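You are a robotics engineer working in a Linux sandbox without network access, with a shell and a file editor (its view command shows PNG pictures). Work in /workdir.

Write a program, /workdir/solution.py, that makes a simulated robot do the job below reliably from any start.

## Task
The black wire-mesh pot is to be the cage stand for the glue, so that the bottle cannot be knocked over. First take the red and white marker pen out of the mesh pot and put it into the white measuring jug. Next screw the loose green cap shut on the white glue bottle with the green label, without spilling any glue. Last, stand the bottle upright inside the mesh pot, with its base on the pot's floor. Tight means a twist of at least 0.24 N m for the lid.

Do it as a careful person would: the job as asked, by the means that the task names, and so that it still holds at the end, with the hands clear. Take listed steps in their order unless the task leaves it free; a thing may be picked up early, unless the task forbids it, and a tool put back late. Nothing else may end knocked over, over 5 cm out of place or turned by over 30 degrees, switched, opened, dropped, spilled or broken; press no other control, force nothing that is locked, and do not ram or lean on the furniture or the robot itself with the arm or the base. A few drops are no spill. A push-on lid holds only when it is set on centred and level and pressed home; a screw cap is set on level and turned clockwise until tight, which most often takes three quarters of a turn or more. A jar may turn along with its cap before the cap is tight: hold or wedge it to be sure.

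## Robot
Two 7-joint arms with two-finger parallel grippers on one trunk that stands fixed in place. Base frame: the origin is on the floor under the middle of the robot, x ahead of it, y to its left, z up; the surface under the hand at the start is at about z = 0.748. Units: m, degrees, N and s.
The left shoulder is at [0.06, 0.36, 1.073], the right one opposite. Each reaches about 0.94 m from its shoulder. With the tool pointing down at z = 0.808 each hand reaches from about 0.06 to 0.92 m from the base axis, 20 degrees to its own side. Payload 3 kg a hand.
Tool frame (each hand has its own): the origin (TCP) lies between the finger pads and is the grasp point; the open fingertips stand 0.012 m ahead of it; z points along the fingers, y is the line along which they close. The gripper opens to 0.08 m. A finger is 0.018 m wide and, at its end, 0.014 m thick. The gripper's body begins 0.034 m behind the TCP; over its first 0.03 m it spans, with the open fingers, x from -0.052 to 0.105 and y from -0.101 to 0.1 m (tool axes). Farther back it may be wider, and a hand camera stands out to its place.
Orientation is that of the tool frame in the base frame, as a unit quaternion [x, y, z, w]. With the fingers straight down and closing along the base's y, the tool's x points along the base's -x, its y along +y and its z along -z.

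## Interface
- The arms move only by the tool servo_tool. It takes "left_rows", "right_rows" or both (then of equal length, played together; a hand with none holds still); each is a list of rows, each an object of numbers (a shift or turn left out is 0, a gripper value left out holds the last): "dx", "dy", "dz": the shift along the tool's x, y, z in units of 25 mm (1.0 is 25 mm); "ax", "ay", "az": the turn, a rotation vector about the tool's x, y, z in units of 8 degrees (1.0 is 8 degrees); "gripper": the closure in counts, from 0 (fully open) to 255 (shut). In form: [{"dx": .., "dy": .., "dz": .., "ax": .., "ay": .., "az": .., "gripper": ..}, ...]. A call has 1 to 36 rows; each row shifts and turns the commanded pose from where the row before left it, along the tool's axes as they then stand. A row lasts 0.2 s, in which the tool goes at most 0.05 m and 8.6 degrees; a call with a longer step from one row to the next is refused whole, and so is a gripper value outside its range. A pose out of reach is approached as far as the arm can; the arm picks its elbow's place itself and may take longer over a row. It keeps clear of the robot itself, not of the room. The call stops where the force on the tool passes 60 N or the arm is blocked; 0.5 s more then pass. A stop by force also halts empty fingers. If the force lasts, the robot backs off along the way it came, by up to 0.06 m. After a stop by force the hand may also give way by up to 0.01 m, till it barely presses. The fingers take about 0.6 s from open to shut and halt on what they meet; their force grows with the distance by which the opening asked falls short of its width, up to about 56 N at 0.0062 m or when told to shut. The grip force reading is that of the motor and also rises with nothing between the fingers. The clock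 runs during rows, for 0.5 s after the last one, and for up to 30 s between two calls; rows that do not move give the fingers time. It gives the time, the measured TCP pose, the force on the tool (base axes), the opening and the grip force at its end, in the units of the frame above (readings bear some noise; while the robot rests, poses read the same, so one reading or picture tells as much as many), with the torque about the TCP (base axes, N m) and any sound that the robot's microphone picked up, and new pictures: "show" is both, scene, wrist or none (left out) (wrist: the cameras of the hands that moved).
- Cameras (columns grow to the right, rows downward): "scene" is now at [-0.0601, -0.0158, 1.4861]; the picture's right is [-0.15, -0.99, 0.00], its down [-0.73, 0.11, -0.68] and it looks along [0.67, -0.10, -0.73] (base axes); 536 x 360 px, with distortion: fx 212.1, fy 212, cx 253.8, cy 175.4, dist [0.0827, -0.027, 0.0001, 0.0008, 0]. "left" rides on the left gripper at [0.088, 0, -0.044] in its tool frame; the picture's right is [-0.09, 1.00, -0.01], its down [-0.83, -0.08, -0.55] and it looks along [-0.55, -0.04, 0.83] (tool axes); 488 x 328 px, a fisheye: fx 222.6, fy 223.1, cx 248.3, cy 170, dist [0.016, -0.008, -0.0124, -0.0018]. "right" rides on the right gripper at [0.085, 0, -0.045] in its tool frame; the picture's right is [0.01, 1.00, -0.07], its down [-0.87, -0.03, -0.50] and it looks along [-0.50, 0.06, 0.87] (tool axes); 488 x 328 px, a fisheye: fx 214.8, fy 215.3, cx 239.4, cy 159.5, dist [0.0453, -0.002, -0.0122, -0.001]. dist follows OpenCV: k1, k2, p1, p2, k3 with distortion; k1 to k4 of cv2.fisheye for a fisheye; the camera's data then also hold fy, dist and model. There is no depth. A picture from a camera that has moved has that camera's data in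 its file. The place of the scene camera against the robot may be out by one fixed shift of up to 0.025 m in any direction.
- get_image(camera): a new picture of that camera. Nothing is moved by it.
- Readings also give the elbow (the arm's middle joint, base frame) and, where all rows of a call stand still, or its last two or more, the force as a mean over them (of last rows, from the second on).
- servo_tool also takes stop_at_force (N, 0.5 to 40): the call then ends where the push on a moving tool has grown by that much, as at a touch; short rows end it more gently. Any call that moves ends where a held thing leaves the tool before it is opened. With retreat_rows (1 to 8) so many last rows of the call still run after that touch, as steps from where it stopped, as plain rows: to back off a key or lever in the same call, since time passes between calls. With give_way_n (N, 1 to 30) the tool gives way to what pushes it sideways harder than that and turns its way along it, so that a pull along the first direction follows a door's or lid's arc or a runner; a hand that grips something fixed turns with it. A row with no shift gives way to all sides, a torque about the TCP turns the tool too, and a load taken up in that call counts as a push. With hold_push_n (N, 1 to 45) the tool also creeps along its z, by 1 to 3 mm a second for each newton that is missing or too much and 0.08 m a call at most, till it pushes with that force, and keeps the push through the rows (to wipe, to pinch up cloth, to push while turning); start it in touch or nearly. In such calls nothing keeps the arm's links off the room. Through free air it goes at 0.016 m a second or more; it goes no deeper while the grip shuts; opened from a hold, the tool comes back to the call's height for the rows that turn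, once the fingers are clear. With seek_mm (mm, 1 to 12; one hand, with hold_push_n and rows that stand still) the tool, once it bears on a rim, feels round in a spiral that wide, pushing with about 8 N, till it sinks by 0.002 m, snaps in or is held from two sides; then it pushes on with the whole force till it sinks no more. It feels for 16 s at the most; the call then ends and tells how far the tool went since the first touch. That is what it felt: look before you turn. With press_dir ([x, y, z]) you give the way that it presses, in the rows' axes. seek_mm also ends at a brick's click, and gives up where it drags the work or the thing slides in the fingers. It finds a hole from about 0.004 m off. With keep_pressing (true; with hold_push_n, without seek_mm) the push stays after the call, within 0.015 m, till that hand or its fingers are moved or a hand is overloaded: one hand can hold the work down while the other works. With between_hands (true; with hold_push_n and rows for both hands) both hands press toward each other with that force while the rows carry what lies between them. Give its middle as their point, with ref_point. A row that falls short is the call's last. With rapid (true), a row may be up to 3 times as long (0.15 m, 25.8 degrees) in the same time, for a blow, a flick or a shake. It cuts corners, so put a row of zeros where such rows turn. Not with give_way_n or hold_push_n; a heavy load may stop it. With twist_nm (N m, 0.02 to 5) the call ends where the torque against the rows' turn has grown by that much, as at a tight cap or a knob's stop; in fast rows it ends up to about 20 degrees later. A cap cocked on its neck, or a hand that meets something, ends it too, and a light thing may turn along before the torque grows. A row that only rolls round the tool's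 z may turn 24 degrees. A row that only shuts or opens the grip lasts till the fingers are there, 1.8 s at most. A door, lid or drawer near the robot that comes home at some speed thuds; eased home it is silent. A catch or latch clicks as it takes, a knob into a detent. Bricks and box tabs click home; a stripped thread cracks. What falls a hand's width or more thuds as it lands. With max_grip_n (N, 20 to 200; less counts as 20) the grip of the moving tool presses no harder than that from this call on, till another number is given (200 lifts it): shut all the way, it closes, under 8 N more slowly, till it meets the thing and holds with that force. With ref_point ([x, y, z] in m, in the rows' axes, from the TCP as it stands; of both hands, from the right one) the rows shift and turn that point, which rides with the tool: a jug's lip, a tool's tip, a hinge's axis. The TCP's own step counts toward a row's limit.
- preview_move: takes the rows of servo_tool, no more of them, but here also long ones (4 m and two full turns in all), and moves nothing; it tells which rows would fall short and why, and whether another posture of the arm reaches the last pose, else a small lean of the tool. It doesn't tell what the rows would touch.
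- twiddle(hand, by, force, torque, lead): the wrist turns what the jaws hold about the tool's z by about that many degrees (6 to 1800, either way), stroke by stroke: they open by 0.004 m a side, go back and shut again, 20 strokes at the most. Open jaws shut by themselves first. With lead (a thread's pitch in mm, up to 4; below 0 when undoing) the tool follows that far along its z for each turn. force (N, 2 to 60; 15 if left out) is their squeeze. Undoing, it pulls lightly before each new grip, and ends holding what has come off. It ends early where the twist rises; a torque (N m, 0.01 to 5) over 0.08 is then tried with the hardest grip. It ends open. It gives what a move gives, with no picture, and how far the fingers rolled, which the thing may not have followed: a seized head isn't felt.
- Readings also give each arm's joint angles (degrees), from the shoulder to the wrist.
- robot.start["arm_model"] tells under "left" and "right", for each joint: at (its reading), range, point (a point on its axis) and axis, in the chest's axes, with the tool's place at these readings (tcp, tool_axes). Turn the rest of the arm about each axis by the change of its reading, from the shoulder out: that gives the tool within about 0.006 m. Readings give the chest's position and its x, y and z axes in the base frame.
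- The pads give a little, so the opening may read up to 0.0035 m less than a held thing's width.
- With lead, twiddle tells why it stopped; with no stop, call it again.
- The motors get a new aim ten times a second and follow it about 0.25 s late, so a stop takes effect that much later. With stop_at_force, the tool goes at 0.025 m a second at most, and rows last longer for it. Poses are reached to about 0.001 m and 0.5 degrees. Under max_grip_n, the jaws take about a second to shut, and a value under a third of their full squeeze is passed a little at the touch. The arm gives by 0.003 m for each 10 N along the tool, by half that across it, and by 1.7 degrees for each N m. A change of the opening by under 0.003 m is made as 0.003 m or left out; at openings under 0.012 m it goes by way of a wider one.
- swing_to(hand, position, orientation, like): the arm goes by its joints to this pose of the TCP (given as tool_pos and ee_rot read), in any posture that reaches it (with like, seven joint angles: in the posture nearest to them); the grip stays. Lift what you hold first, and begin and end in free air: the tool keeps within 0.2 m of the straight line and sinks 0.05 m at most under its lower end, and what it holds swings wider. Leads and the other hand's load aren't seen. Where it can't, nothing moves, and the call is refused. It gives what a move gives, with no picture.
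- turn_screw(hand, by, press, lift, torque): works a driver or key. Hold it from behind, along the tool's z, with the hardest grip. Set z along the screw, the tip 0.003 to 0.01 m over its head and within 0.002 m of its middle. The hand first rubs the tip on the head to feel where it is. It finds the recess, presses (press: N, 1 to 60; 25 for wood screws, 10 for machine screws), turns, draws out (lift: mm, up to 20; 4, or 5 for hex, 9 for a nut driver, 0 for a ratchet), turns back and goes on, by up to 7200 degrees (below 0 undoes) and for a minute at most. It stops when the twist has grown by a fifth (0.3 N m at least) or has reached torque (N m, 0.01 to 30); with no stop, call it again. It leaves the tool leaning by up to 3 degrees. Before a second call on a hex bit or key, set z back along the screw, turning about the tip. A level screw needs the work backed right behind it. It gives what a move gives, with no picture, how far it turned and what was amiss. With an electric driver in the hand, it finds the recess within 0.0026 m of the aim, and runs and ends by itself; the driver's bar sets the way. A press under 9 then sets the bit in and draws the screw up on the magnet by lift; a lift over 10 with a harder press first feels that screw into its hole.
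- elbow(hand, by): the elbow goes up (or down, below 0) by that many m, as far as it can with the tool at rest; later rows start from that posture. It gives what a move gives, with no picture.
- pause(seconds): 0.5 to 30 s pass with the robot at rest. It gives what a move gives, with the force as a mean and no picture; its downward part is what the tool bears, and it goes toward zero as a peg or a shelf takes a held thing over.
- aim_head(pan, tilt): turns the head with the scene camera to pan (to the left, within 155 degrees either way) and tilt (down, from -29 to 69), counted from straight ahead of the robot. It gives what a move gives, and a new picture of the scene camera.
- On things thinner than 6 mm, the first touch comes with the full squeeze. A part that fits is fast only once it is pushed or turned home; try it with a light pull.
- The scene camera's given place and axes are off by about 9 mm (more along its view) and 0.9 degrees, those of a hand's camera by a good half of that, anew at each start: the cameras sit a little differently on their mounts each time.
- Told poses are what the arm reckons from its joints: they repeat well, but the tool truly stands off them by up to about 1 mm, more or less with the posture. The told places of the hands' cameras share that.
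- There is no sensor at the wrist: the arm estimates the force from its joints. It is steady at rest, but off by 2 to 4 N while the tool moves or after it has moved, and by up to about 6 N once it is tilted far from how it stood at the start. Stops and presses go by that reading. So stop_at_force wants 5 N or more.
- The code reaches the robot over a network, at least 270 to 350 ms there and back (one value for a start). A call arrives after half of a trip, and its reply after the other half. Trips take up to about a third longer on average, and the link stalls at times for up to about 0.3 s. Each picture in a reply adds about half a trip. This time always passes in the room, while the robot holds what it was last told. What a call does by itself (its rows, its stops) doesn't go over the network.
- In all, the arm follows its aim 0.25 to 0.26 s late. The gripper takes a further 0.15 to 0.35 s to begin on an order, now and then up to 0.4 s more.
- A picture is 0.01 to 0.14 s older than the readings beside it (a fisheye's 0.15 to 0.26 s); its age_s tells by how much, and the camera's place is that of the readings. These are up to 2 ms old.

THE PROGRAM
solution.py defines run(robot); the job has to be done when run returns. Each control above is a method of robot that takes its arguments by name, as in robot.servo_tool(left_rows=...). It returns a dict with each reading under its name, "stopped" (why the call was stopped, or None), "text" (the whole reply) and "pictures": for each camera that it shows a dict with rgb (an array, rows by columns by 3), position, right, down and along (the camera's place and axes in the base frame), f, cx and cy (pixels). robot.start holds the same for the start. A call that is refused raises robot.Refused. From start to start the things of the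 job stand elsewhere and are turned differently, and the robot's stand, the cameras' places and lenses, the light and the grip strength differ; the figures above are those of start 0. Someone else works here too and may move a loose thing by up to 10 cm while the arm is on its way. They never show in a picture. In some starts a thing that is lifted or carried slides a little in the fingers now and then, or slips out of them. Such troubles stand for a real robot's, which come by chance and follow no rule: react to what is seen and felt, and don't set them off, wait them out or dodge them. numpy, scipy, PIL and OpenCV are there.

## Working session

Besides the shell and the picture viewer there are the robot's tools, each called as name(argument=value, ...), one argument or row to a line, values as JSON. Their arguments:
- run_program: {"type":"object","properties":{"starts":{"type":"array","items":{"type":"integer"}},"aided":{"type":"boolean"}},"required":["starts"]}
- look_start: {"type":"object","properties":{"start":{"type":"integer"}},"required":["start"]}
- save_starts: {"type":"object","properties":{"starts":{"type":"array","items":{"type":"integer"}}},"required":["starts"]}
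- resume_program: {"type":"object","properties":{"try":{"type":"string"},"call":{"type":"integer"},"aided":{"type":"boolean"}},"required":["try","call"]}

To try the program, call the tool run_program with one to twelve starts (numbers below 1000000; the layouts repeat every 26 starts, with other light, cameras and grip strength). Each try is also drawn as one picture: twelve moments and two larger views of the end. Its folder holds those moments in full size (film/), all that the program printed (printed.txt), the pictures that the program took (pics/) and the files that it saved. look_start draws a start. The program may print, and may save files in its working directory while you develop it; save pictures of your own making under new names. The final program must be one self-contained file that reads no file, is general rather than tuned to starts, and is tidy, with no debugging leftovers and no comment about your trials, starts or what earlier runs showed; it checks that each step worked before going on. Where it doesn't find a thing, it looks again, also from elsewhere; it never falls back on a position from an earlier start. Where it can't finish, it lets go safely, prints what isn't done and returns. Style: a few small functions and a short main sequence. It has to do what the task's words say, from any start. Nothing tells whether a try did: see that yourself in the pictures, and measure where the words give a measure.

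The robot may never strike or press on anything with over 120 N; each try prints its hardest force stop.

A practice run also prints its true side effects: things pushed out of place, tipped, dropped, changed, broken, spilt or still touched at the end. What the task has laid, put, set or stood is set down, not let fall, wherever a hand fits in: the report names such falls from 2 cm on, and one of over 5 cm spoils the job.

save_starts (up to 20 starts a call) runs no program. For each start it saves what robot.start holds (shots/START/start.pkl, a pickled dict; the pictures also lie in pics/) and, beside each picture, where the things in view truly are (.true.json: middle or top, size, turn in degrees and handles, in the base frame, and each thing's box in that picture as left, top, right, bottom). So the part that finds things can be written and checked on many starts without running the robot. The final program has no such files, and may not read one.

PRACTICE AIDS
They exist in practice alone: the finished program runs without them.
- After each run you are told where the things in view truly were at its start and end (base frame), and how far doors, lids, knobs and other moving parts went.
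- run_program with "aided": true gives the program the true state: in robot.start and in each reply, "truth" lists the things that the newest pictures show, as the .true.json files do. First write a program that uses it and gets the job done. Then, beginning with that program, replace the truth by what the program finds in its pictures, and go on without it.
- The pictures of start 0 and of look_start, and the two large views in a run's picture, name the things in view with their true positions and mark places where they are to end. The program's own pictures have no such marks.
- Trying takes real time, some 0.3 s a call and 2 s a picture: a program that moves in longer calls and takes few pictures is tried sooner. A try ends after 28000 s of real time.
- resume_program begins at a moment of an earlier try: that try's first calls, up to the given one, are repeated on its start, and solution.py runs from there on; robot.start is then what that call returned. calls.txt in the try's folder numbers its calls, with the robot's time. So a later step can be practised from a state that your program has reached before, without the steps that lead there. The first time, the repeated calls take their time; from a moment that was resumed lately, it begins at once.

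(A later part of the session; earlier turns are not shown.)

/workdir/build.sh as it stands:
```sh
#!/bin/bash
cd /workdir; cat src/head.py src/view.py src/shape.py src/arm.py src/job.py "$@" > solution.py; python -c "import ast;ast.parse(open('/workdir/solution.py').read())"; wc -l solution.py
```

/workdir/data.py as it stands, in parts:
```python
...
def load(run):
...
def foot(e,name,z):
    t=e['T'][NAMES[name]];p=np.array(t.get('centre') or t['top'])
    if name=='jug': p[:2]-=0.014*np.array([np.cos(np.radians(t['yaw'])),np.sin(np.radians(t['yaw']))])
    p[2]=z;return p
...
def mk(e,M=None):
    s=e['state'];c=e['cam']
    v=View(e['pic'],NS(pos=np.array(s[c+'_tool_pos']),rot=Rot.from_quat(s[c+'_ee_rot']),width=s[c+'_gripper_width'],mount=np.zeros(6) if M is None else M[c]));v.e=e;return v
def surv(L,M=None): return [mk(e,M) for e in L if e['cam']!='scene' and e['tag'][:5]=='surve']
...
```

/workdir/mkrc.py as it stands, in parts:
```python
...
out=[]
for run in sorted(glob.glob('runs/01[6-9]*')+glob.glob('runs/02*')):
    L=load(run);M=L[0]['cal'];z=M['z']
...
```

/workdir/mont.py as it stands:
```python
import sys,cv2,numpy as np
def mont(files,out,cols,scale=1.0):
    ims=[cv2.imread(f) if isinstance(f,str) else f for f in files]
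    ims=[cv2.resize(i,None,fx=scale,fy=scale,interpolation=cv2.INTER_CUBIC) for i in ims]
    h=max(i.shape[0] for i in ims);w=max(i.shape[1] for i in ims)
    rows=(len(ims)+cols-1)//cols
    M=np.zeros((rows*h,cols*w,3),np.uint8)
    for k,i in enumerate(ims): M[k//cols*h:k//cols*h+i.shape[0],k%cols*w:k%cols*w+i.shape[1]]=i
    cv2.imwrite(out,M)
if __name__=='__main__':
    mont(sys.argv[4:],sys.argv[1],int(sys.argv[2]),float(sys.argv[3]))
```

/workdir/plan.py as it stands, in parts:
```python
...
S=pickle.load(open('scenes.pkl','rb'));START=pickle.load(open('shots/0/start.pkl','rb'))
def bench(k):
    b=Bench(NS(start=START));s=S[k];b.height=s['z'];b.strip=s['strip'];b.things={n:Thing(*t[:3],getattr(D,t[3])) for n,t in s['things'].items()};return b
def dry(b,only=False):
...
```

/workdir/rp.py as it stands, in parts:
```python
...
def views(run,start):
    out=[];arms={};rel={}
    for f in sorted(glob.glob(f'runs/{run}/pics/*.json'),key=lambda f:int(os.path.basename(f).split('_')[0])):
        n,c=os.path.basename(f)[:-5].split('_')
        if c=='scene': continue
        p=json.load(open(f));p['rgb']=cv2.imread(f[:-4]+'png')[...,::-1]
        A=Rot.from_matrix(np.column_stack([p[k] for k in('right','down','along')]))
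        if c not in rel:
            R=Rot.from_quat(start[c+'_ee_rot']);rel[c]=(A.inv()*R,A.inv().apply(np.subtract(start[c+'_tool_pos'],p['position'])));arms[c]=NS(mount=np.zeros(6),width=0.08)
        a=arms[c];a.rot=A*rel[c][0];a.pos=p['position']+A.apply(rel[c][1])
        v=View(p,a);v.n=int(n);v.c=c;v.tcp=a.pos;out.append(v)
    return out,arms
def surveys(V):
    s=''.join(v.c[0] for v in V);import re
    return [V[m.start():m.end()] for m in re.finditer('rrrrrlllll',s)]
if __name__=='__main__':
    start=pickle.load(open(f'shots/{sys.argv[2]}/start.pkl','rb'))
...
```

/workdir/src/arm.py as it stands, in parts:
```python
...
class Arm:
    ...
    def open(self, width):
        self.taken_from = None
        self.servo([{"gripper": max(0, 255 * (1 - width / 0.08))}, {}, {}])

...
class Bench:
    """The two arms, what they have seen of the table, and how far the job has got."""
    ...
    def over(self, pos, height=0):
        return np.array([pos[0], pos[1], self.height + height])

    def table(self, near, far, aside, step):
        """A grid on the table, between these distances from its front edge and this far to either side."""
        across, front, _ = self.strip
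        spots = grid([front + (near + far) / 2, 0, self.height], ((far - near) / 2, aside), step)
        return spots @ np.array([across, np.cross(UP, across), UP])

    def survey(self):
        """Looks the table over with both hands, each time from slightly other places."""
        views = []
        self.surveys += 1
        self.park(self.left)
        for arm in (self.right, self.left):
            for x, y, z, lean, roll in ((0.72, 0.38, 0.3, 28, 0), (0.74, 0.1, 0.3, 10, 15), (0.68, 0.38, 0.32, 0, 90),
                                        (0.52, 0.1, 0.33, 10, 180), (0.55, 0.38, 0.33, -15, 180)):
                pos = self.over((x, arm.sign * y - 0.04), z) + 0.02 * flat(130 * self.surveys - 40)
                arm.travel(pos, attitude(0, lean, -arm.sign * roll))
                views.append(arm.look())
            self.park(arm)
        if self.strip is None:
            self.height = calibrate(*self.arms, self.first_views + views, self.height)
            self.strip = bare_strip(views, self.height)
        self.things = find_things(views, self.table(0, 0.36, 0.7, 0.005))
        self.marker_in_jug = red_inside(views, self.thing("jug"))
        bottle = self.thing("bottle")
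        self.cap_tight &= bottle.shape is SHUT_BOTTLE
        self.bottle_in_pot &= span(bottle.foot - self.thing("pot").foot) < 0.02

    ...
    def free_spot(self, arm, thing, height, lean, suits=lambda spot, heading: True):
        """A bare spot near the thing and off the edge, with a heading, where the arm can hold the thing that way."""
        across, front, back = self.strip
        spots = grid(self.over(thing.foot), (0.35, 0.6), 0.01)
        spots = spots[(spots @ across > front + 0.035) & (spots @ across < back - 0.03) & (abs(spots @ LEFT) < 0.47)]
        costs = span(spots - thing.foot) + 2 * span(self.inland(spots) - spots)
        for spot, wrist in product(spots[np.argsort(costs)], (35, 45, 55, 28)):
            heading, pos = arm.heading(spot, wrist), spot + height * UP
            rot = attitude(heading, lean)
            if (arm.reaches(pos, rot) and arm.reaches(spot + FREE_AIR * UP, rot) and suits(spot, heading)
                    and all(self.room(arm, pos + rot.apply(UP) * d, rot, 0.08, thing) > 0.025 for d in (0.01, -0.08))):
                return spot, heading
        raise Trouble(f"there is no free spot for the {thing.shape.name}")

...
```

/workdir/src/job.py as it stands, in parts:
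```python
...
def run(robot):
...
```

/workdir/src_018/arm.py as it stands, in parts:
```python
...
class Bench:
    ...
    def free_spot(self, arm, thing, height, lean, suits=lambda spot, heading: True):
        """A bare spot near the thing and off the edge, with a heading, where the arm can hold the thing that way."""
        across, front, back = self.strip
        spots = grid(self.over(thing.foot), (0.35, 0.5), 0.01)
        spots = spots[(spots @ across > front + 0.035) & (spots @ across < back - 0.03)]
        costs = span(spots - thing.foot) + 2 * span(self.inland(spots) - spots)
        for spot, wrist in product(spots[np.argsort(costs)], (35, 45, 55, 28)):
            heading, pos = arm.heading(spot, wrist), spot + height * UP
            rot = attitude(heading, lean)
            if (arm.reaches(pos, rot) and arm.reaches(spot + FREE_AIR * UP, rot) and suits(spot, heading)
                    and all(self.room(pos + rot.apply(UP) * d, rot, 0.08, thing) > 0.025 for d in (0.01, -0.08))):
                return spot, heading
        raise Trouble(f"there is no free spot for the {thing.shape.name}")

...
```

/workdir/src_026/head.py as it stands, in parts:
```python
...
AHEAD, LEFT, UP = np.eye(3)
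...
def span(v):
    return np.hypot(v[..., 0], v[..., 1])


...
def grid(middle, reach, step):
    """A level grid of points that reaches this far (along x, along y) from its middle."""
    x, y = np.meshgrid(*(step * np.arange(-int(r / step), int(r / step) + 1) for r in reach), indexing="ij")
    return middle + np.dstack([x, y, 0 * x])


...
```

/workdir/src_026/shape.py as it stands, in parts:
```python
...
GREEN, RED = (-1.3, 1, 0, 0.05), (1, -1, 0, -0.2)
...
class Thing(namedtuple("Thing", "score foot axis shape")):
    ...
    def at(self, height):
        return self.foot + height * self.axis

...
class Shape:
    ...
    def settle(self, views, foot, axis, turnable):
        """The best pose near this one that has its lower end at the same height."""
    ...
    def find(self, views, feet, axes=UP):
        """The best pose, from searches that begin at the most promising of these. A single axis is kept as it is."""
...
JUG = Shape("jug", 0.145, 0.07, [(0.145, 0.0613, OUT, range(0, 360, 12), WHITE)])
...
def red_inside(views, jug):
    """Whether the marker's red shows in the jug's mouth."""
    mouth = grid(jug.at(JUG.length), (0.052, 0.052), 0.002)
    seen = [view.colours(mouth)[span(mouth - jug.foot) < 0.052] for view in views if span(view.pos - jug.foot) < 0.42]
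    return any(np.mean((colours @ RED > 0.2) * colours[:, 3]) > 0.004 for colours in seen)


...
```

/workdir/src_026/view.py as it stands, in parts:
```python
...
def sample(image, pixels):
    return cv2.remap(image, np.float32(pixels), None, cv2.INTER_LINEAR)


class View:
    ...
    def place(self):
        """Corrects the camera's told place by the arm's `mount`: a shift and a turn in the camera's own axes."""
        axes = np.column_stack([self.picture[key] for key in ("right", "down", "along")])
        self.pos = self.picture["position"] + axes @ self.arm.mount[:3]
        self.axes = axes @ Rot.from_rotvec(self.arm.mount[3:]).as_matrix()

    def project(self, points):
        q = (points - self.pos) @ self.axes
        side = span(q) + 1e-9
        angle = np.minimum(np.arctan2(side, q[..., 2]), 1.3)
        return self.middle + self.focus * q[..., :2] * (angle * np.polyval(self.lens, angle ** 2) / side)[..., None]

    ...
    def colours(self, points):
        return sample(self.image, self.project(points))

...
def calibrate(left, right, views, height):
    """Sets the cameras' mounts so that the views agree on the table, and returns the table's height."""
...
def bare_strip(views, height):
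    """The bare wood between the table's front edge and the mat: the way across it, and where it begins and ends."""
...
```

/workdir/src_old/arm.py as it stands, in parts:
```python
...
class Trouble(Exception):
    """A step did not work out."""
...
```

```bash
cd /workdir && cat > t23.py <<'E'
from data import *
runs={}
for r in sorted(glob.glob('runs/01[6-9]*')+glob.glob('runs/02[0245]*')): runs[int(r.split('start')[1])%26]=r
ims=[]
for k,r in sorted(runs.items()):
    L=[e for e in load(r) if e['sv']==0];M=L[0]['cal'];V=[v for v in surv(L,M) if v.e['cam']=='left']
    P=grid([0.72,0.55,M['z']],(0.3,0.3),0.003)[::-1,::-1];acc=0;W=1e-6
    for v in V:
        w=v.colours(P)[...,3]/(span(P-v.pos)+0.1)**6;acc=acc+sample(v.picture['rgb'],v.project(P))*w[...,None];W=W+w
    im=np.uint8(acc/W[...,None])[...,::-1].copy();im[::2,100]=(255,255,0);cv2.putText(im,str(k),(2,195),0,0.5,(255,255,255));ims.append(im)
mont(ims,'v/a.png',7)
E
python t23.py
```

```text
(no output)
```

View /workdir/v/a.png

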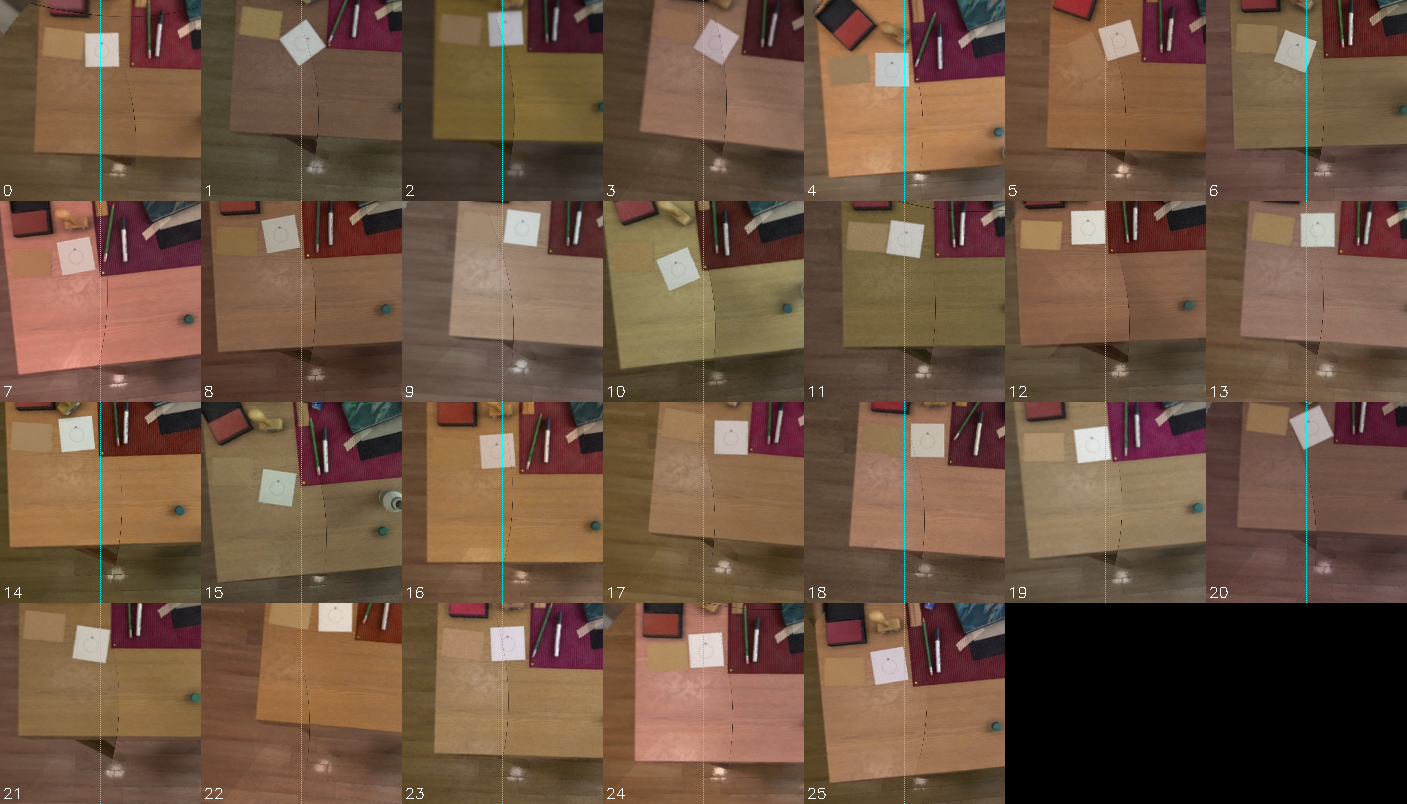

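```bash
cd /workdir && python - <<'E'
p='src/arm.py';s=open(p).read()
a='''        spots = spots[(spots @ across > front + 0.035) & (spots @ across < back - 0.03) & (abs(spots @ LEFT) < 0.47)]
'''
b='''        spots = spots[(spots @ across > front + 0.035) & (spots @ across < back - 0.03)]
        spots = spots[(spots @ LEFT > -0.47) & (spots @ LEFT < 0.55)]
'''
print(s.count(a),s.count(b))
open(p,'w').write(s.replace(a,b))
E
python - <<'E'
from plan import *
S['x']=pickle.load(open('last_scene.pkl','rb'));b=bench('x');b.marker_in_jug=True;print(dry(b))
E
(timeout 550 python plan2.py ic sc pm > p1.txt &  timeout 550 python plan2.py pot bottle cap jug > p2.txt; wait); cat p1.txt p2.txt
```

```text
1 0
(True, ['c:l0/1^2', 'H10e11', 'b:l0/1^13>16'])
ic {'ok3': 132, 'ok4': 14, 'no hand gets at the cap': 2, 'there is no free spot for the bottle': 2}
sc {'ok2': 124, 'no hand gets at the cap': 8, 'ok3': 15, 'there is no free spot for the cap': 1, 'there is no free spot for the bottle': 2}
pm {'ok1': 147, 'no hand gets at the marker': 3}
pot {'there is no free spot for the bottle': 4, 'ok0': 141, 'no hand gets at the marker': 5}
bottle {'ok0': 150}
cap {'ok0': 149, 'there is no free spot for the bottle': 1}
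jug {'ok0': 150}
```

```bash
cd /workdir && ./build.sh && awk 'length>120{print FILENAME": "FNR}' solution.py; python plan.py | grep -c True; cp -r src src_027; md5sum solution.py
```

```text
861 solution.py
25
dfd783e70efef23100ac9c826aa6ace0  solution.py
```

run_program(
  starts=[1312,1313,1314,1315,1316,1317,1318,1319,1320,1321,1322,1323],
)

```text
start 1312: the program ran to its end; ended at 887 s after 446 calls; force stops 0; side effects: none; picture: runs/028_start1312/film.png
truly, at the start (base frame, m): marker pen middle [0.743, -0.058, 0.823], turned 50.0 degrees; measuring jug middle [0.801, -0.345, 0.824], turned 161.0 degrees; glue bottle middle [0.797, 0.091, 0.821], turned -4.0 degrees; pen pot top [0.75, -0.073, 0.756], turned -56.0 degrees; lid middle [0.709, 0.301, 0.76], turned -109.0 degrees
truly, at the end (base frame, m): marker pen middle [0.816, -0.351, 0.823], turned 28.0 degrees; measuring jug middle [0.801, -0.345, 0.824], turned 161.0 degrees; glue bottle middle [0.749, -0.073, 0.825], turned -23.0 degrees; pen pot top [0.751, -0.074, 0.756], turned -56.0 degrees; lid middle [0.749, -0.073, 0.889], turned -60.0 degrees
truly, parts that move: paint box lid turns from 0 (shut) to 122 (open) degrees: 122 at the start, 122 to 122 on the way, 122 at the end; heat tool switch slides from 0 (shut) to 14 (open) mm: 0 at the start, 0 to 0 on the way, 0 at the end; art book cover turns from 0 (shut) to 180 (open) degrees: -0 at the start, -0 to -0 on the way, -0 at the end
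Trouble: a thing slipped out of the right hand at [ 0.739 -0.059  0.954]
Trouble: a thing slipped out of the right hand at [ 0.738 -0.059  0.965]
The cap is tightened with 0.61 N m.
The job is done.

start 1313: the program ran to its end; ended at 696 s after 338 calls; force stops 0; side effects: none; picture: runs/028_start1313/film.png
truly, at the start (base frame, m): marker pen middle [0.605, -0.244, 0.83], turned -127.0 degrees; measuring jug middle [0.627, -0.462, 0.831], turned 126.0 degrees; glue bottle middle [0.728, -0.13, 0.827], turned -146.0 degrees; pen pot top [0.596, -0.229, 0.762], turned 127.0 degrees; pen pot middle [0.596, -0.229, 0.807], turned 127.0 degrees
truly, at the end (base frame, m): marker pen middle [0.639, -0.475, 0.83], turned 160.0 degrees; measuring jug middle [0.627, -0.462, 0.831], turned 126.0 degrees; glue bottle middle [0.595, -0.229, 0.831], turned -156.0 degrees; pen pot top [0.596, -0.229, 0.762], turned 127.0 degrees; lid middle [0.595, -0.229, 0.896], turned -17.0 degrees; pen pot middle [0.596, -0.229, 0.807], turned 127.0 degrees; rinsing bowl middle [0.847, -0.474, 0.788], turned -132.0 degrees
truly, parts that move: heat tool switch slides from 0 (shut) to 14 (open) mm: 0 at the start, 0 to 0 on the way, 0 at the end; paint box lid turns from 0 (shut) to 122 (open) degrees: 122 at the start, 122 to 122 on the way, 122 at the end; art book cover turns from 0 (shut) to 180 (open) degrees: -0 at the start, -0 to -0 on the way, -0 at the end
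The cap is tightened with 0.72 N m.
The job is done.

start 1314: the program ran to its end; ended at 698 s after 336 calls; force stops 0; side effects: none; picture: runs/028_start1314/film.png
truly, at the start (base frame, m): marker pen middle [0.758, -0.041, 0.815], turned 90.0 degrees; measuring jug middle [0.728, -0.389, 0.816], turned -88.0 degrees; glue bottle middle [0.631, 0.154, 0.813], turned 149.0 degrees; pen pot top [0.773, -0.048, 0.748], turned -16.0 degrees; lid middle [0.696, 0.314, 0.752], turned -71.0 degrees
truly, at the end (base frame, m): marker pen middle [0.726, -0.374, 0.815], turned 50.0 degrees; measuring jug middle [0.728, -0.389, 0.816], turned -88.0 degrees; glue bottle middle [0.771, -0.047, 0.817], turned 131.0 degrees; pen pot top [0.773, -0.048, 0.748], turned -16.0 degrees
truly, parts that move: heat tool switch slides from 0 (shut) to 14 (open) mm: 0 at the start, 0 to 0 on the way, 0 at the end; paint box lid turns from 0 (shut) to 122 (open) degrees: 122 at the start, 122 to 122 on the way, 122 at the end; art book cover turns from 0 (shut) to 180 (open) degrees: -0 at the start, -0 to -0 on the way, -0 at the end
The cap is tightened with 0.56 N m.
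The job is done.

start 1315: the program ran to its end; ended at 701 s after 346 calls; force stops 0; side effects: none; picture: runs/028_start1315/film.png
truly, at the start (base frame, m): marker pen middle [0.755, 0.087, 0.822], turned 116.0 degrees; measuring jug middle [0.711, -0.083, 0.823], turned 158.0 degrees; glue bottle middle [0.735, 0.295, 0.819], turned 169.0 degrees; pen pot top [0.772, 0.088, 0.754], turned 10.0 degrees; lid middle [0.634, 0.308, 0.758], turned -142.0 degrees
truly, at the end (base frame, m): marker pen middle [0.724, -0.09, 0.822], turned 119.0 degrees; measuring jug middle [0.711, -0.083, 0.823], turned 158.0 degrees; glue bottle middle [0.771, 0.087, 0.823], turned 152.0 degrees; pen pot top [0.772, 0.088, 0.754], turned 10.0 degrees; bauble card middle [0.765, 0.624, 0.751], turned -98.0 degrees; felt pen middle [0.87, 0.478, 0.758], turned -87.0 degrees; lid middle [0.771, 0.087, 0.888], turned -61.0 degrees
truly, parts that move: heat tool switch slides from 0 (shut) to 14 (open) mm: 0 at the start, 0 to 0 on the way, 0 at the end; paint box lid turns from 0 (shut) to 122 (open) degrees: 122 at the start, 122 to 122 on the way, 122 at the end; art book cover turns from 0 (shut) to 180 (open) degrees: -0 at the start, -0 to -0 on the way, -0 at the end
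The cap is tightened with 0.53 N m.
The job is done.

start 1316: the program ran to its end; ended at 706 s after 336 calls; force stops 0; side effects: none; picture: runs/028_start1316/film.png
truly, at the start (base frame, m): marker pen middle [0.762, -0.291, 0.821], turned -166.0 degrees; measuring jug middle [0.611, -0.418, 0.822], turned 60.0 degrees; glue bottle middle [0.644, 0.067, 0.819], turned -88.0 degrees; pen pot top [0.765, -0.275, 0.754], turned 88.0 degrees; lid middle [0.651, 0.271, 0.758], turned -85.0 degrees; pen pot middle [0.765, -0.275, 0.799], turned 88.0 degrees
truly, at the end (base frame, m): marker pen middle [0.606, -0.435, 0.822], turned 173.0 degrees; measuring jug middle [0.611, -0.418, 0.822], turned 60.0 degrees; glue bottle middle [0.763, -0.276, 0.823], turned -113.0 degrees; pen pot top [0.765, -0.275, 0.754], turned 88.0 degrees; lid middle [0.763, -0.276, 0.887], turned -29.0 degrees; pen pot middle [0.765, -0.275, 0.799], turned 88.0 degrees; rinsing bowl middle [0.825, -0.429, 0.782], turned -145.0 degrees
truly, parts that move: paint box lid turns from 0 (shut) to 122 (open) degrees: 122 at the start, 122 to 122 on the way, 122 at the end; heat tool switch slides from 0 (shut) to 14 (open) mm: 0 at the start, 0 to 0 on the way, 0 at the end; art book cover turns from 0 (shut) to 180 (open) degrees: -0 at the start, -0 to -0 on the way, -0 at the end
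The cap is tightened with 0.53 N m.
The job is done.

start 1317: the program ran to its end; ended at 698 s after 349 calls; force stops 0; side effects: none; picture: runs/028_start1317/film.png
truly, at the start (base frame, m): marker pen middle [0.72, -0.174, 0.824], turned 80.0 degrees; measuring jug middle [0.664, -0.649, 0.825], turned -161.0 degrees; glue bottle middle [0.761, -0.053, 0.821], turned 64.0 degrees; pen pot top [0.734, -0.183, 0.756], turned -26.0 degrees; lid middle [0.696, 0.198, 0.76], turned -80.0 degrees
truly, at the end (base frame, m): marker pen middle [0.677, -0.644, 0.824], turned 39.0 degrees; measuring jug middle [0.664, -0.649, 0.825], turned -161.0 degrees; glue bottle middle [0.733, -0.184, 0.825], turned 55.0 degrees; pen pot top [0.734, -0.183, 0.756], turned -26.0 degrees; lid middle [0.733, -0.184, 0.89], turned -10.0 degrees; pen pot middle [0.734, -0.183, 0.801], turned -26.0 degrees; sponge middle [0.867, -0.331, 0.77]
truly, parts that move: heat tool switch slides from 0 (shut) to 14 (open) mm: 0 at the start, 0 to 0 on the way, 0 at the end; paint box lid turns from 0 (shut) to 122 (open) degrees: 122 at the start, 122 to 122 on the way, 122 at the end; art book cover turns from 0 (shut) to 180 (open) degrees: -0 at the start, -0 to -0 on the way, -0 at the end
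The cap is tightened with 0.53 N m.
The job is done.

start 1318: the program ran to its end; ended at 922 s after 452 calls; force stops 0; side effects: none; picture: runs/028_start1318/film.png
truly, at the start (base frame, m): marker pen middle [0.664, -0.274, 0.815], turned -7.0 degrees; measuring jug middle [0.632, -0.536, 0.816], turned -4.0 degrees; glue bottle middle [0.659, 0.069, 0.812], turned -169.0 degrees; pen pot top [0.655, -0.288, 0.747], turned -114.0 degrees; pen pot middle [0.655, -0.288, 0.792], turned -114.0 degrees
truly, at the end (base frame, m): marker pen middle [0.62, -0.537, 0.815], turned -53.0 degrees; measuring jug middle [0.632, -0.536, 0.816], turned -4.0 degrees; glue bottle middle [0.654, -0.289, 0.816], turned 166.0 degrees; pen pot top [0.655, -0.288, 0.747], turned -114.0 degrees; lid middle [0.654, -0.289, 0.881], turned 18.0 degrees; pen pot middle [0.655, -0.288, 0.792], turned -114.0 degrees; sponge middle [0.809, -0.335, 0.761]; rinsing bowl middle [0.876, -0.519, 0.772], turned -52.0 degrees
truly, parts that move: heat tool switch slides from 0 (shut) to 14 (open) mm: 0 at the start, 0 to 0 on the way, 0 at the end; paint box lid turns from 0 (shut) to 122 (open) degrees: 122 at the start, 122 to 122 on the way, 122 at the end; art book cover turns from 0 (shut) to 180 (open) degrees: -0 at the start, -0 to -0 on the way, -0 at the end
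Trouble: a thing slipped out of the right hand at [ 0.659 -0.327  1.045]
Trouble: a thing slipped out of the left hand at [0.659 0.068 0.903]
The cap is tightened with 0.57 N m.
The job is done.

start 1319: the program ran to its end; ended at 691 s after 338 calls; force stops 0; side effects: none; picture: runs/028_start1319/film.png
truly, at the start (base frame, m): marker pen middle [0.859, -0.135, 0.823], turned -13.0 degrees; measuring jug middle [0.806, -0.325, 0.826], turned -20.0 degrees; glue bottle middle [0.647, 0.035, 0.823], turned -170.0 degrees; pen pot top [0.873, -0.138, 0.759], turned 174.0 degrees
truly, at the end (base frame, m): marker pen middle [0.788, -0.319, 0.825], turned -1.0 degrees; measuring jug middle [0.806, -0.325, 0.826], turned -20.0 degrees; glue bottle middle [0.867, -0.139, 0.828], turned 176.0 degrees; pen pot top [0.872, -0.138, 0.759], turned 174.0 degrees
truly, parts that move: paint box lid turns from 0 (shut) to 122 (open) degrees: 122 at the start, 122 to 122 on the way, 122 at the end; heat tool switch slides from 0 (shut) to 14 (open) mm: 0 at the start, 0 to 0 on the way, 0 at the end; art book cover turns from 0 (shut) to 180 (open) degrees: -0 at the start, -0 to -0 on the way, -0 at the end
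The cap is tightened with 0.48 N m.
The job is done.

start 1320: the program ran to its end; ended at 699 s after 339 calls; force stops 0; side effects: none; picture: runs/028_start1320/film.png
truly, at the start (base frame, m): marker pen middle [0.716, -0.122, 0.813], turned 93.0 degrees; measuring jug middle [0.691, -0.267, 0.814], turned -7.0 degrees; glue bottle middle [0.804, 0.003, 0.81], turned -61.0 degrees; pen pot top [0.731, -0.128, 0.745], turned -14.0 degrees; pen pot middle [0.731, -0.128, 0.79], turned -14.0 degrees
truly, at the end (base frame, m): marker pen middle [0.677, -0.266, 0.813], turned 7.0 degrees; measuring jug middle [0.691, -0.267, 0.814], turned -7.0 degrees; glue bottle middle [0.731, -0.129, 0.814], turned -69.0 degrees; pen pot top [0.732, -0.128, 0.745], turned -14.0 degrees; lid middle [0.731, -0.129, 0.879], turned 9.0 degrees
truly, parts that move: heat tool switch slides from 0 (shut) to 14 (open) mm: 0 at the start, 0 to 0 on the way, 0 at the end; paint box lid turns from 0 (shut) to 122 (open) degrees: 122 at the start, 122 to 122 on the way, 122 at the end; art book cover turns from 0 (shut) to 180 (open) degrees: -0 at the start, -0 to -0 on the way, -0 at the end
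The cap is tightened with 0.48 N m.
The job is done.

start 1321: the program ran to its end; ended at 700 s after 336 calls; force stops 0; side effects: none; picture: runs/028_start1321/film.png
truly, at the start (base frame, m): marker pen middle [0.686, -0.109, 0.816], turned -105.0 degrees; measuring jug middle [0.706, -0.334, 0.817], turned -138.0 degrees; glue bottle middle [0.723, 0.106, 0.814], turned -6.0 degrees; pen pot top [0.673, -0.098, 0.749], turned 148.0 degrees; lid middle [0.738, 0.267, 0.753], turned -82.0 degrees; pen pot middle [0.673, -0.098, 0.794], turned 148.0 degrees
truly, at the end (base frame, m): marker pen middle [0.718, -0.326, 0.816], turned -125.0 degrees; measuring jug middle [0.706, -0.334, 0.817], turned -138.0 degrees; glue bottle middle [0.673, -0.099, 0.818], turned -20.0 degrees; pen pot top [0.673, -0.098, 0.749], turned 148.0 degrees; lid middle [0.673, -0.099, 0.882], turned -7.0 degrees
truly, parts that move: heat tool switch slides from 0 (shut) to 14 (open) mm: 0 at the start, 0 to 0 on the way, 0 at the end; paint box lid turns from 0 (shut) to 122 (open) degrees: 122 at the start, 122 to 122 on the way, 122 at the end; art book cover turns from 0 (shut) to 180 (open) degrees: -0 at the start, -0 to -0 on the way, -0 at the end
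The cap is tightened with 0.56 N m.
The job is done.

start 1322: the program ran to its end; ended at 677 s after 338 calls; force stops 0; side effects: none; picture: runs/028_start1322/film.png
truly, at the start (base frame, m): marker pen middle [0.644, -0.363, 0.818], turned 143.0 degrees; measuring jug middle [0.641, -0.493, 0.819], turned -11.0 degrees; glue bottle middle [0.613, -0.201, 0.815], turned 173.0 degrees; pen pot top [0.659, -0.355, 0.75], turned 36.0 degrees
truly, at the end (base frame, m): marker pen middle [0.629, -0.494, 0.818], turned 98.0 degrees; measuring jug middle [0.641, -0.493, 0.819], turned -11.0 degrees; glue bottle middle [0.656, -0.356, 0.819], turned 158.0 degrees; pen pot top [0.659, -0.355, 0.75], turned 36.0 degrees; lid middle [0.656, -0.356, 0.884], turned -60.0 degrees; pen pot middle [0.659, -0.355, 0.795], turned 36.0 degrees; sponge middle [0.883, -0.431, 0.765]
truly, parts that move: paint box lid turns from 0 (shut) to 122 (open) degrees: 122 at the start, 122 to 122 on the way, 122 at the end; art book cover turns from 0 (shut) to 180 (open) degrees: -0 at the start, -0 to -0 on the way, -0 at the end
The cap is tightened with 0.61 N m.
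The job is done.

start 1323: the program ran to its end; ended at 695 s after 308 calls; force stops 0; side effects: none; picture: runs/028_start1323/film.png
truly, at the start (base frame, m): marker pen middle [0.564, -0.271, 0.818], turned 113.0 degrees; measuring jug middle [0.637, -0.583, 0.819], turned -2.0 degrees; glue bottle middle [0.776, -0.155, 0.815], turned -106.0 degrees; pen pot top [0.581, -0.271, 0.75], turned 6.0 degrees; lid middle [0.673, 0.221, 0.754], turned -42.0 degrees; pen pot middle [0.581, -0.271, 0.795], turned 6.0 degrees
truly, at the end (base frame, m): marker pen middle [0.622, -0.585, 0.818], turned 116.0 degrees; measuring jug middle [0.637, -0.583, 0.819], turned -2.0 degrees; glue bottle middle [0.776, -0.155, 0.815], turned -106.0 degrees; pen pot top [0.581, -0.271, 0.75], turned 6.0 degrees; pen pot middle [0.581, -0.271, 0.795], turned 6.0 degrees; lid middle [0.673, 0.221, 0.754], turned -42.0 degrees; sponge middle [0.817, -0.322, 0.765]; rinsing bowl middle [0.852, -0.513, 0.779], turned -35.0 degrees
truly, parts that move: paint box lid turns from 0 (shut) to 122 (open) degrees: 122 at the start, 122 to 122 on the way, 122 at the end; heat tool switch slides from 0 (shut) to 14 (open) mm: 0 at the start, 0 to 0 on the way, 0 at the end
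Trouble: the marker is not to be seen
Trouble: the marker is not to be seen
Trouble: the marker is not to be seen
Trouble: the marker is not to be seen
Trouble: the marker is not to be seen
Not done: marker into jug, cap onto bottle, bottle into pot
```

save_starts(
  starts=[1323],
)

```text
shots/1323: start.pkl, pics/000_scene.true.json, pics/000_right.true.json, pics/000_left.true.json
```

```bash
cd /workdir && cat > t24.py <<'E'
from rp import *
start=pickle.load(open(f'shots/1323/start.pkl','rb'))
V,arms=views('028_start1323',start);S=surveys(V)
b=Bench(NS(start=start))
b.height=calibrate(arms['left'],arms['right'],V[:2]+S[0],0.748);b.strip=bare_strip(S[0],b.height);print(b.height,b.strip)
for v in V: v.place()
ims=[]
for s in S[:3]:
    jug=JUG.find(s,b.table(0,0.36,0.7,0.005));mouth=grid(jug.at(JUG.length),(0.052,0.052),0.002);print(jug.score,jug.foot)
    for v in s:
        if span(v.pos-jug.foot)<0.42:
            c=v.colours(mouth)[span(mouth-jug.foot)<0.052];r=c@RED;print('  ',v.n,c[:,3].mean().round(2),np.percentile(r,[50,95,99,99.6,100]).round(2),np.mean((r>0.2)*c[:,3]).round(4))
    if s is S[1]: ims=[v.picture['rgb'][...,::-1] for v in s[:6]]
mont(ims,'v/a.png',3)
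E
python t24.py
```

```text
0.746453003418779 (array([ 0.9994, -0.0349,  0.    ]), np.float64(0.5499999999999999), np.float64(0.8150000000000001))
0.647464634340464 [ 0.6222 -0.5828  0.7465]
   9 0.21 [-0.06  0.05  0.06  0.06  0.07] 0.0
   17 0.0 [0. 0. 0. 0. 0.] 0.0
   23 0.93 [-0.18 -0.07 -0.04 -0.03 -0.01] 0.0
0.7371538658785107 [ 0.6215 -0.5829  0.7465]
   97 0.15 [-0.07  0.03  0.04  0.05  0.06] 0.0
   104 0.15 [0. 0. 0. 0. 0.] 0.0
   111 0.79 [-0.16  0.02  0.11  0.17  0.28] 0.0028
0.7546472981697014 [ 0.6228 -0.583   0.7465]
   153 0.0 [-0.08  0.03  0.05  0.06  0.07] 0.0
   158 0.12 [0. 0. 0. 0. 0.] 0.0
   163 1.0 [-0.17 -0.1   0.09  0.15  0.27] 0.0014
```

View /workdir/v/a.png

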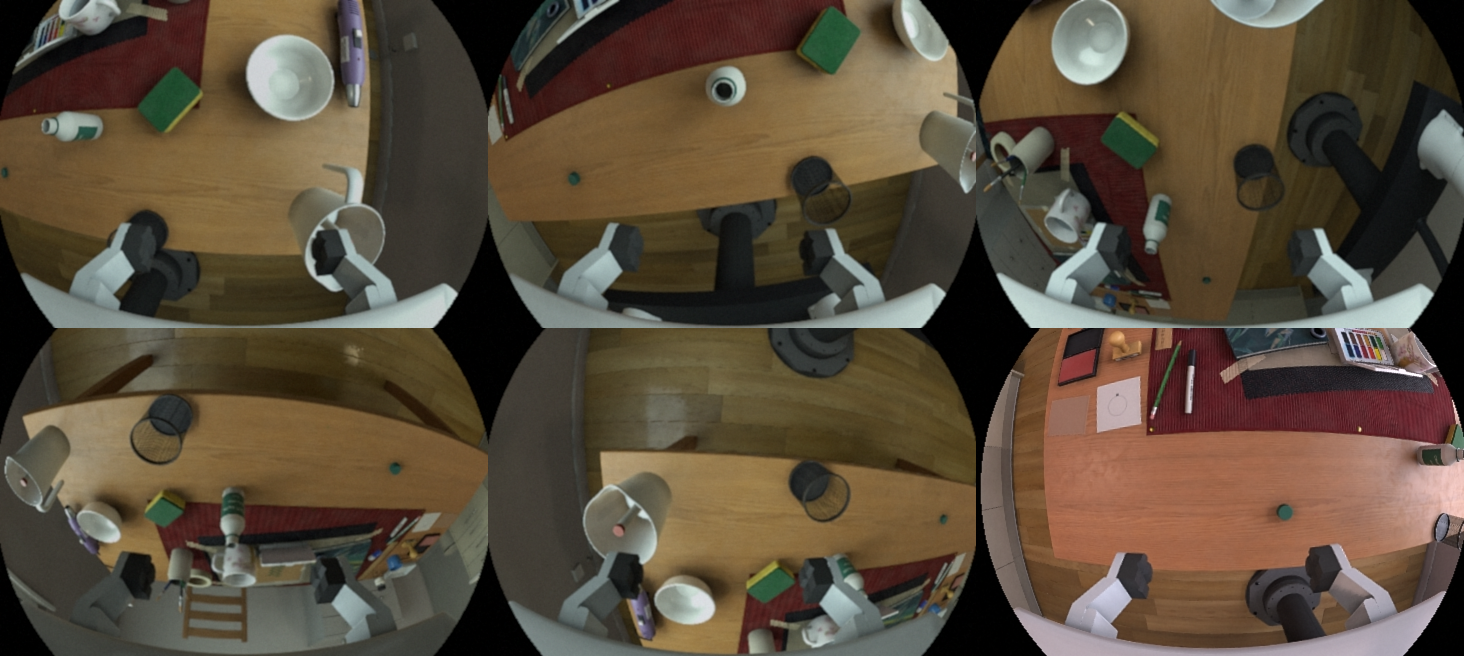

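```bash
cd /workdir && cat > t25.py <<'E'
from rp import *
from multiprocessing import Pool
def mouths(V,jf):
    mouth=grid(jf+JUG.length*UP,(0.052,0.052),0.002)
    return [v.colours(mouth)[span(mouth-jf)<0.052] for v in V if span(v.pos-jf)<0.42]
def f(run):
    L=load(run);M=L[0].get('cal');o=[]
    for sv in sorted({e['sv'] for e in L})[:6]:
        E=[e for e in L if e['sv']==sv and e['tag'][:5]=='surve']
        if len(E)<10: continue
        e=E[-1];jf=foot(e,'jug',M['z']);V=[mk(x,M) for x in E if span(np.array(x['pic']['position'])-jf)<0.42]
        jf=JUG.settle(V,jf,UP,False).foot
        o.append((run[5:],sv,span(foot(e,'pen',0)-jf)<0.05,mouths(V,jf)))
    return o
if __name__=='__main__':
    cv2.setNumThreads(1)
    O=sum(Pool(2).map(f,sorted(glob.glob('runs/01[6-9]*')+glob.glob('runs/02[0245]*'))),[])
    start=pickle.load(open(f'shots/1323/start.pkl','rb'));V,arms=views('028_start1323',start);S=surveys(V)
    z=calibrate(arms['left'],arms['right'],V[:2]+S[0],0.748)
    for v in V: v.place()
    O+=[('1323',i,i>0,mouths(s,np.array([0.622,-0.583,z]))) for i,s in enumerate(S)]
    pickle.dump(O,open('mouths.pkl','wb'));print(len(O))
E
timeout 570 python t25.py; cat > t26.py <<'E'
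from data import *
O=pickle.load(open('mouths.pkl','rb'))
def old(c): return np.sort((c@RED)*(c[:,3]>0.99))[-9]
def rel(c,n=9,least=0.4):
    ok=c[:,3]>0.99
    if ok.mean()<least: return -1
    r=np.sort(c[ok]@RED);return r[-n]-np.median(r)
for name,g in(('old',old),('rel9',rel),('rel20',lambda c:rel(c,20)),('rel30',lambda c:rel(c,30))):
    A=[(round(float(max(map(g,o[3]))),2),o[0],o[1],o[2]) for o in O]
    print(name,'\n empty',sum(not a[3] for a in A),[a[:3] for a in sorted(A)[::-1] if not a[3]][:6],'\n full',sum(a[3] for a in A),[a[:3] for a in sorted(A) if a[3]][:12])
E
python t26.py
```

```text
405
old 
 empty 160 [(0.02, '025_start123', 0), (0.02, '024_start123', 3), (0.02, '024_start123', 0), (0.02, '024_start120', 0), (0.01, '025_start123', 1), (0.01, '024_start123', 1)] 
 full 245 [(0.13, '1323', 2), (0.15, '1323', 5), (0.16, '1323', 1), (0.17, '1323', 3), (0.17, '1323', 4), (0.22, '025_start127', 2), (0.26, '019_start23', 2), (0.28, '025_start127', 3), (0.28, '025_start127', 4), (0.29, '025_start127', 1), (0.32, '019_start23', 5), (0.33, '018_start23', 5)]
rel9 
 empty 160 [(0.28, '018_start9', 5), (0.28, '018_start9', 3), (0.28, '018_start9', 2), (0.27, '018_start9', 4), (0.2, '024_start126', 1), (0.2, '020_start3', 0)] 
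 full 245 [(0.3, '1323', 2), (0.32, '1323', 5), (0.33, '1323', 1), (0.34, '1323', 3), (0.34, '1323', 4), (0.35, '025_start127', 2), (0.41, '025_start127', 3), (0.41, '025_start127', 4), (0.43, '025_start127', 1), (0.48, '019_start23', 2), (0.52, '024_start122', 3), (0.55, '019_start23', 5)]
rel20 
 empty 160 [(0.28, '018_start9', 5), (0.27, '018_start9', 4), (0.27, '018_start9', 3), (0.27, '018_start9', 2), (0.19, '020_start3', 0), (0.19, '020_start14', 0)] 
 full 245 [(0.25, '1323', 3), (0.26, '025_start127', 2), (0.26, '1323', 2), (0.27, '1323', 5), (0.28, '025_start127', 1), (0.28, '1323', 1), (0.29, '025_start127', 3), (0.29, '1323', 4), (0.32, '019_start23', 2), (0.32, '019_start23', 5), (0.32, '025_start127', 4), (0.33, '018_start23', 5)]
rel30 
 empty 160 [(0.27, '018_start9', 5), (0.27, '018_start9', 4), (0.27, '018_start9', 3), (0.27, '018_start9', 2), (0.19, '020_start14', 0), (0.19, '020_start13', 4)] 
 full 245 [(0.23, '025_start127', 2), (0.23, '025_start127', 3), (0.24, '1323', 3), (0.25, '024_start121', 4), (0.25, '1323', 5), (0.26, '024_start121', 1), (0.26, '025_start127', 1), (0.26, '1323', 2), (0.27, '1323', 1), (0.28, '1323', 4), (0.29, '024_start121', 2), (0.3, '016_start23', 3)]
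```

```bash
cd /workdir && cat > ed.py <<'E'
def edit(p,*pairs):
    s=open(p).read()
    for a,b in pairs:
        assert s.count(a)==1,a
        s=s.replace(a,b)
    open(p,'w').write(s)
E
python - <<'E'
from ed import edit
edit('src/shape.py',('''    return any(np.mean((colours @ RED > 0.2) * colours[:, 3]) > 0.004 for colours in seen)
''','''    reds = [colours[colours[:, 3] > 0.99] @ RED for colours in seen]
    return any(np.sum(red > max(0.1, np.median(red) + 0.2)) > 8 for red in reds if len(red))
'''))
edit('src/arm.py',('''"""Looks the table over with both hands, each time from slightly other places."""
        views = []
''','''"""Looks the table over with both hands, each time from other places: farther out while a trouble recurs."""
        views, outward = [], 0.04 * self.repeats
'''),("self.over((x, arm.sign * y - 0.04), z)","self.over((x, arm.sign * (y + outward) - 0.04), z)"))
E
python - <<'E'
from data import *
O=pickle.load(open('mouths.pkl','rb'))
def n(o): return max(int(np.sum(r>max(0.1,np.median(r)+0.2))) for r in [c[c[:,3]>0.99]@RED for c in o[3]] if len(r))
print('empty',sorted(n(o) for o in O if not o[2])[-5:],'full',sorted(n(o) for o in O if o[2])[:12])
E
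cat > src/x.py <<'E'

def inject(rec):
    step=marker_into_jug;left=[4]
    def w(b):
        left[0]-=1
        if left[0]>=0: raise Trouble('test')
        step(b)
    globals()['marker_into_jug']=w
E
./build.sh src/rec.py src/x.py
```

```text
empty [0, 0, 0, 0, 0] full [12, 15, 15, 19, 19, 21, 22, 22, 23, 25, 27, 27]
931 solution.py
```

run_program(
  starts=[1323,1315,1304],
  aided=true,
)

```text
start 1323: the program ran to its end; ended at 1006 s after 525 calls; force stops 0; side effects: none; picture: runs/030_start1323/film.png
truly, at the start (base frame, m): marker pen middle [0.564, -0.271, 0.818], turned 113.0 degrees; measuring jug middle [0.637, -0.583, 0.819], turned -2.0 degrees; glue bottle middle [0.776, -0.155, 0.815], turned -106.0 degrees; pen pot top [0.581, -0.271, 0.75], turned 6.0 degrees; lid middle [0.673, 0.221, 0.754], turned -42.0 degrees; pen pot middle [0.581, -0.271, 0.795], turned 6.0 degrees
truly, at the end (base frame, m): marker pen middle [0.622, -0.584, 0.818], turned 138.0 degrees; measuring jug middle [0.637, -0.583, 0.819], turned -2.0 degrees; glue bottle middle [0.581, -0.271, 0.819], turned -112.0 degrees; pen pot top [0.581, -0.271, 0.75], turned 6.0 degrees; lid middle [0.581, -0.271, 0.884], turned 20.0 degrees; pen pot middle [0.581, -0.271, 0.795], turned 6.0 degrees; sponge middle [0.817, -0.322, 0.765]; rinsing bowl middle [0.852, -0.513, 0.779], turned -35.0 degrees
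truly, parts that move: paint box lid turns from 0 (shut) to 122 (open) degrees: 122 at the start, 122 to 122 on the way, 122 at the end; heat tool switch slides from 0 (shut) to 14 (open) mm: 0 at the start, 0 to 0 on the way, 0 at the end; art book cover turns from 0 (shut) to 180 (open) degrees: -0 at the start, -0 to -0 on the way, -0 at the end
Trouble: test
Trouble: test
Trouble: test
Trouble: test
The cap is tightened with 0.51 N m.
The job is done.

start 1315: the program ran to its end; ended at 1120 s after 574 calls; force stops 0; side effects: none; picture: runs/030_start1315/film.png
truly, at the start (base frame, m): marker pen middle [0.755, 0.087, 0.822], turned 116.0 degrees; measuring jug middle [0.711, -0.083, 0.823], turned 158.0 degrees; glue bottle middle [0.735, 0.295, 0.819], turned 169.0 degrees; pen pot top [0.772, 0.088, 0.754], turned 10.0 degrees; lid middle [0.634, 0.308, 0.758], turned -142.0 degrees
truly, at the end (base frame, m): marker pen middle [0.726, -0.089, 0.822], turned 149.0 degrees; measuring jug middle [0.711, -0.083, 0.823], turned 158.0 degrees; glue bottle middle [0.769, 0.087, 0.823], turned 153.0 degrees; pen pot top [0.772, 0.088, 0.754], turned 10.0 degrees; bauble card middle [0.765, 0.624, 0.751], turned -98.0 degrees; felt pen middle [0.87, 0.478, 0.758], turned -87.0 degrees; lid middle [0.769, 0.087, 0.888], turned -74.0 degrees
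truly, parts that move: heat tool switch slides from 0 (shut) to 14 (open) mm: 0 at the start, 0 to 0 on the way, 0 at the end; paint box lid turns from 0 (shut) to 122 (open) degrees: 122 at the start, 122 to 122 on the way, 122 at the end; art book cover turns from 0 (shut) to 180 (open) degrees: -0 at the start, -0 to -0 on the way, -0 at the end
Trouble: test
Trouble: test
Trouble: test
Trouble: test
Trouble: the jug is not to be seen
The cap is tightened with 0.66 N m.
The job is done.

start 1304: the program ran to its end; ended at 1332 s after 695 calls; force stops 0; side effects: none; picture: runs/030_start1304/film.png
truly, at the start (base frame, m): marker pen middle [0.699, 0.062, 0.825], turned -71.0 degrees; measuring jug middle [0.669, -0.229, 0.826], turned 44.0 degrees; glue bottle middle [0.561, 0.231, 0.822], turned 132.0 degrees; pen pot top [0.683, 0.063, 0.757], turned -178.0 degrees; lid middle [0.625, 0.267, 0.761], turned -142.0 degrees
truly, at the end (base frame, m): marker pen middle [0.661, -0.239, 0.825], turned -48.0 degrees; measuring jug middle [0.669, -0.229, 0.826], turned 44.0 degrees; glue bottle middle [0.682, 0.064, 0.826], turned 122.0 degrees; pen pot top [0.683, 0.063, 0.757], turned -178.0 degrees; rinsing bowl middle [0.855, -0.406, 0.785], turned -77.0 degrees; lid middle [0.682, 0.064, 0.891], turned -100.0 degrees; bauble card middle [0.813, 0.586, 0.754], turned -90.0 degrees; felt pen middle [0.874, 0.441, 0.761], turned -88.0 degrees
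truly, parts that move: heat tool switch slides from 0 (shut) to 14 (open) mm: 0 at the start, 0 to 0 on the way, 0 at the end; paint box lid turns from 0 (shut) to 122 (open) degrees: 122 at the start, 122 to 122 on the way, 122 at the end
Trouble: test
Trouble: test
Trouble: test
Trouble: test
Trouble: a thing slipped out of the right hand at [0.697 0.058 0.966]
Trouble: a thing slipped out of the right hand at [0.696 0.058 1.057]
Trouble: a thing slipped out of the left hand at [0.64  0.316 0.794]
The cap is tightened with 0.54 N m.
The job is done.
```

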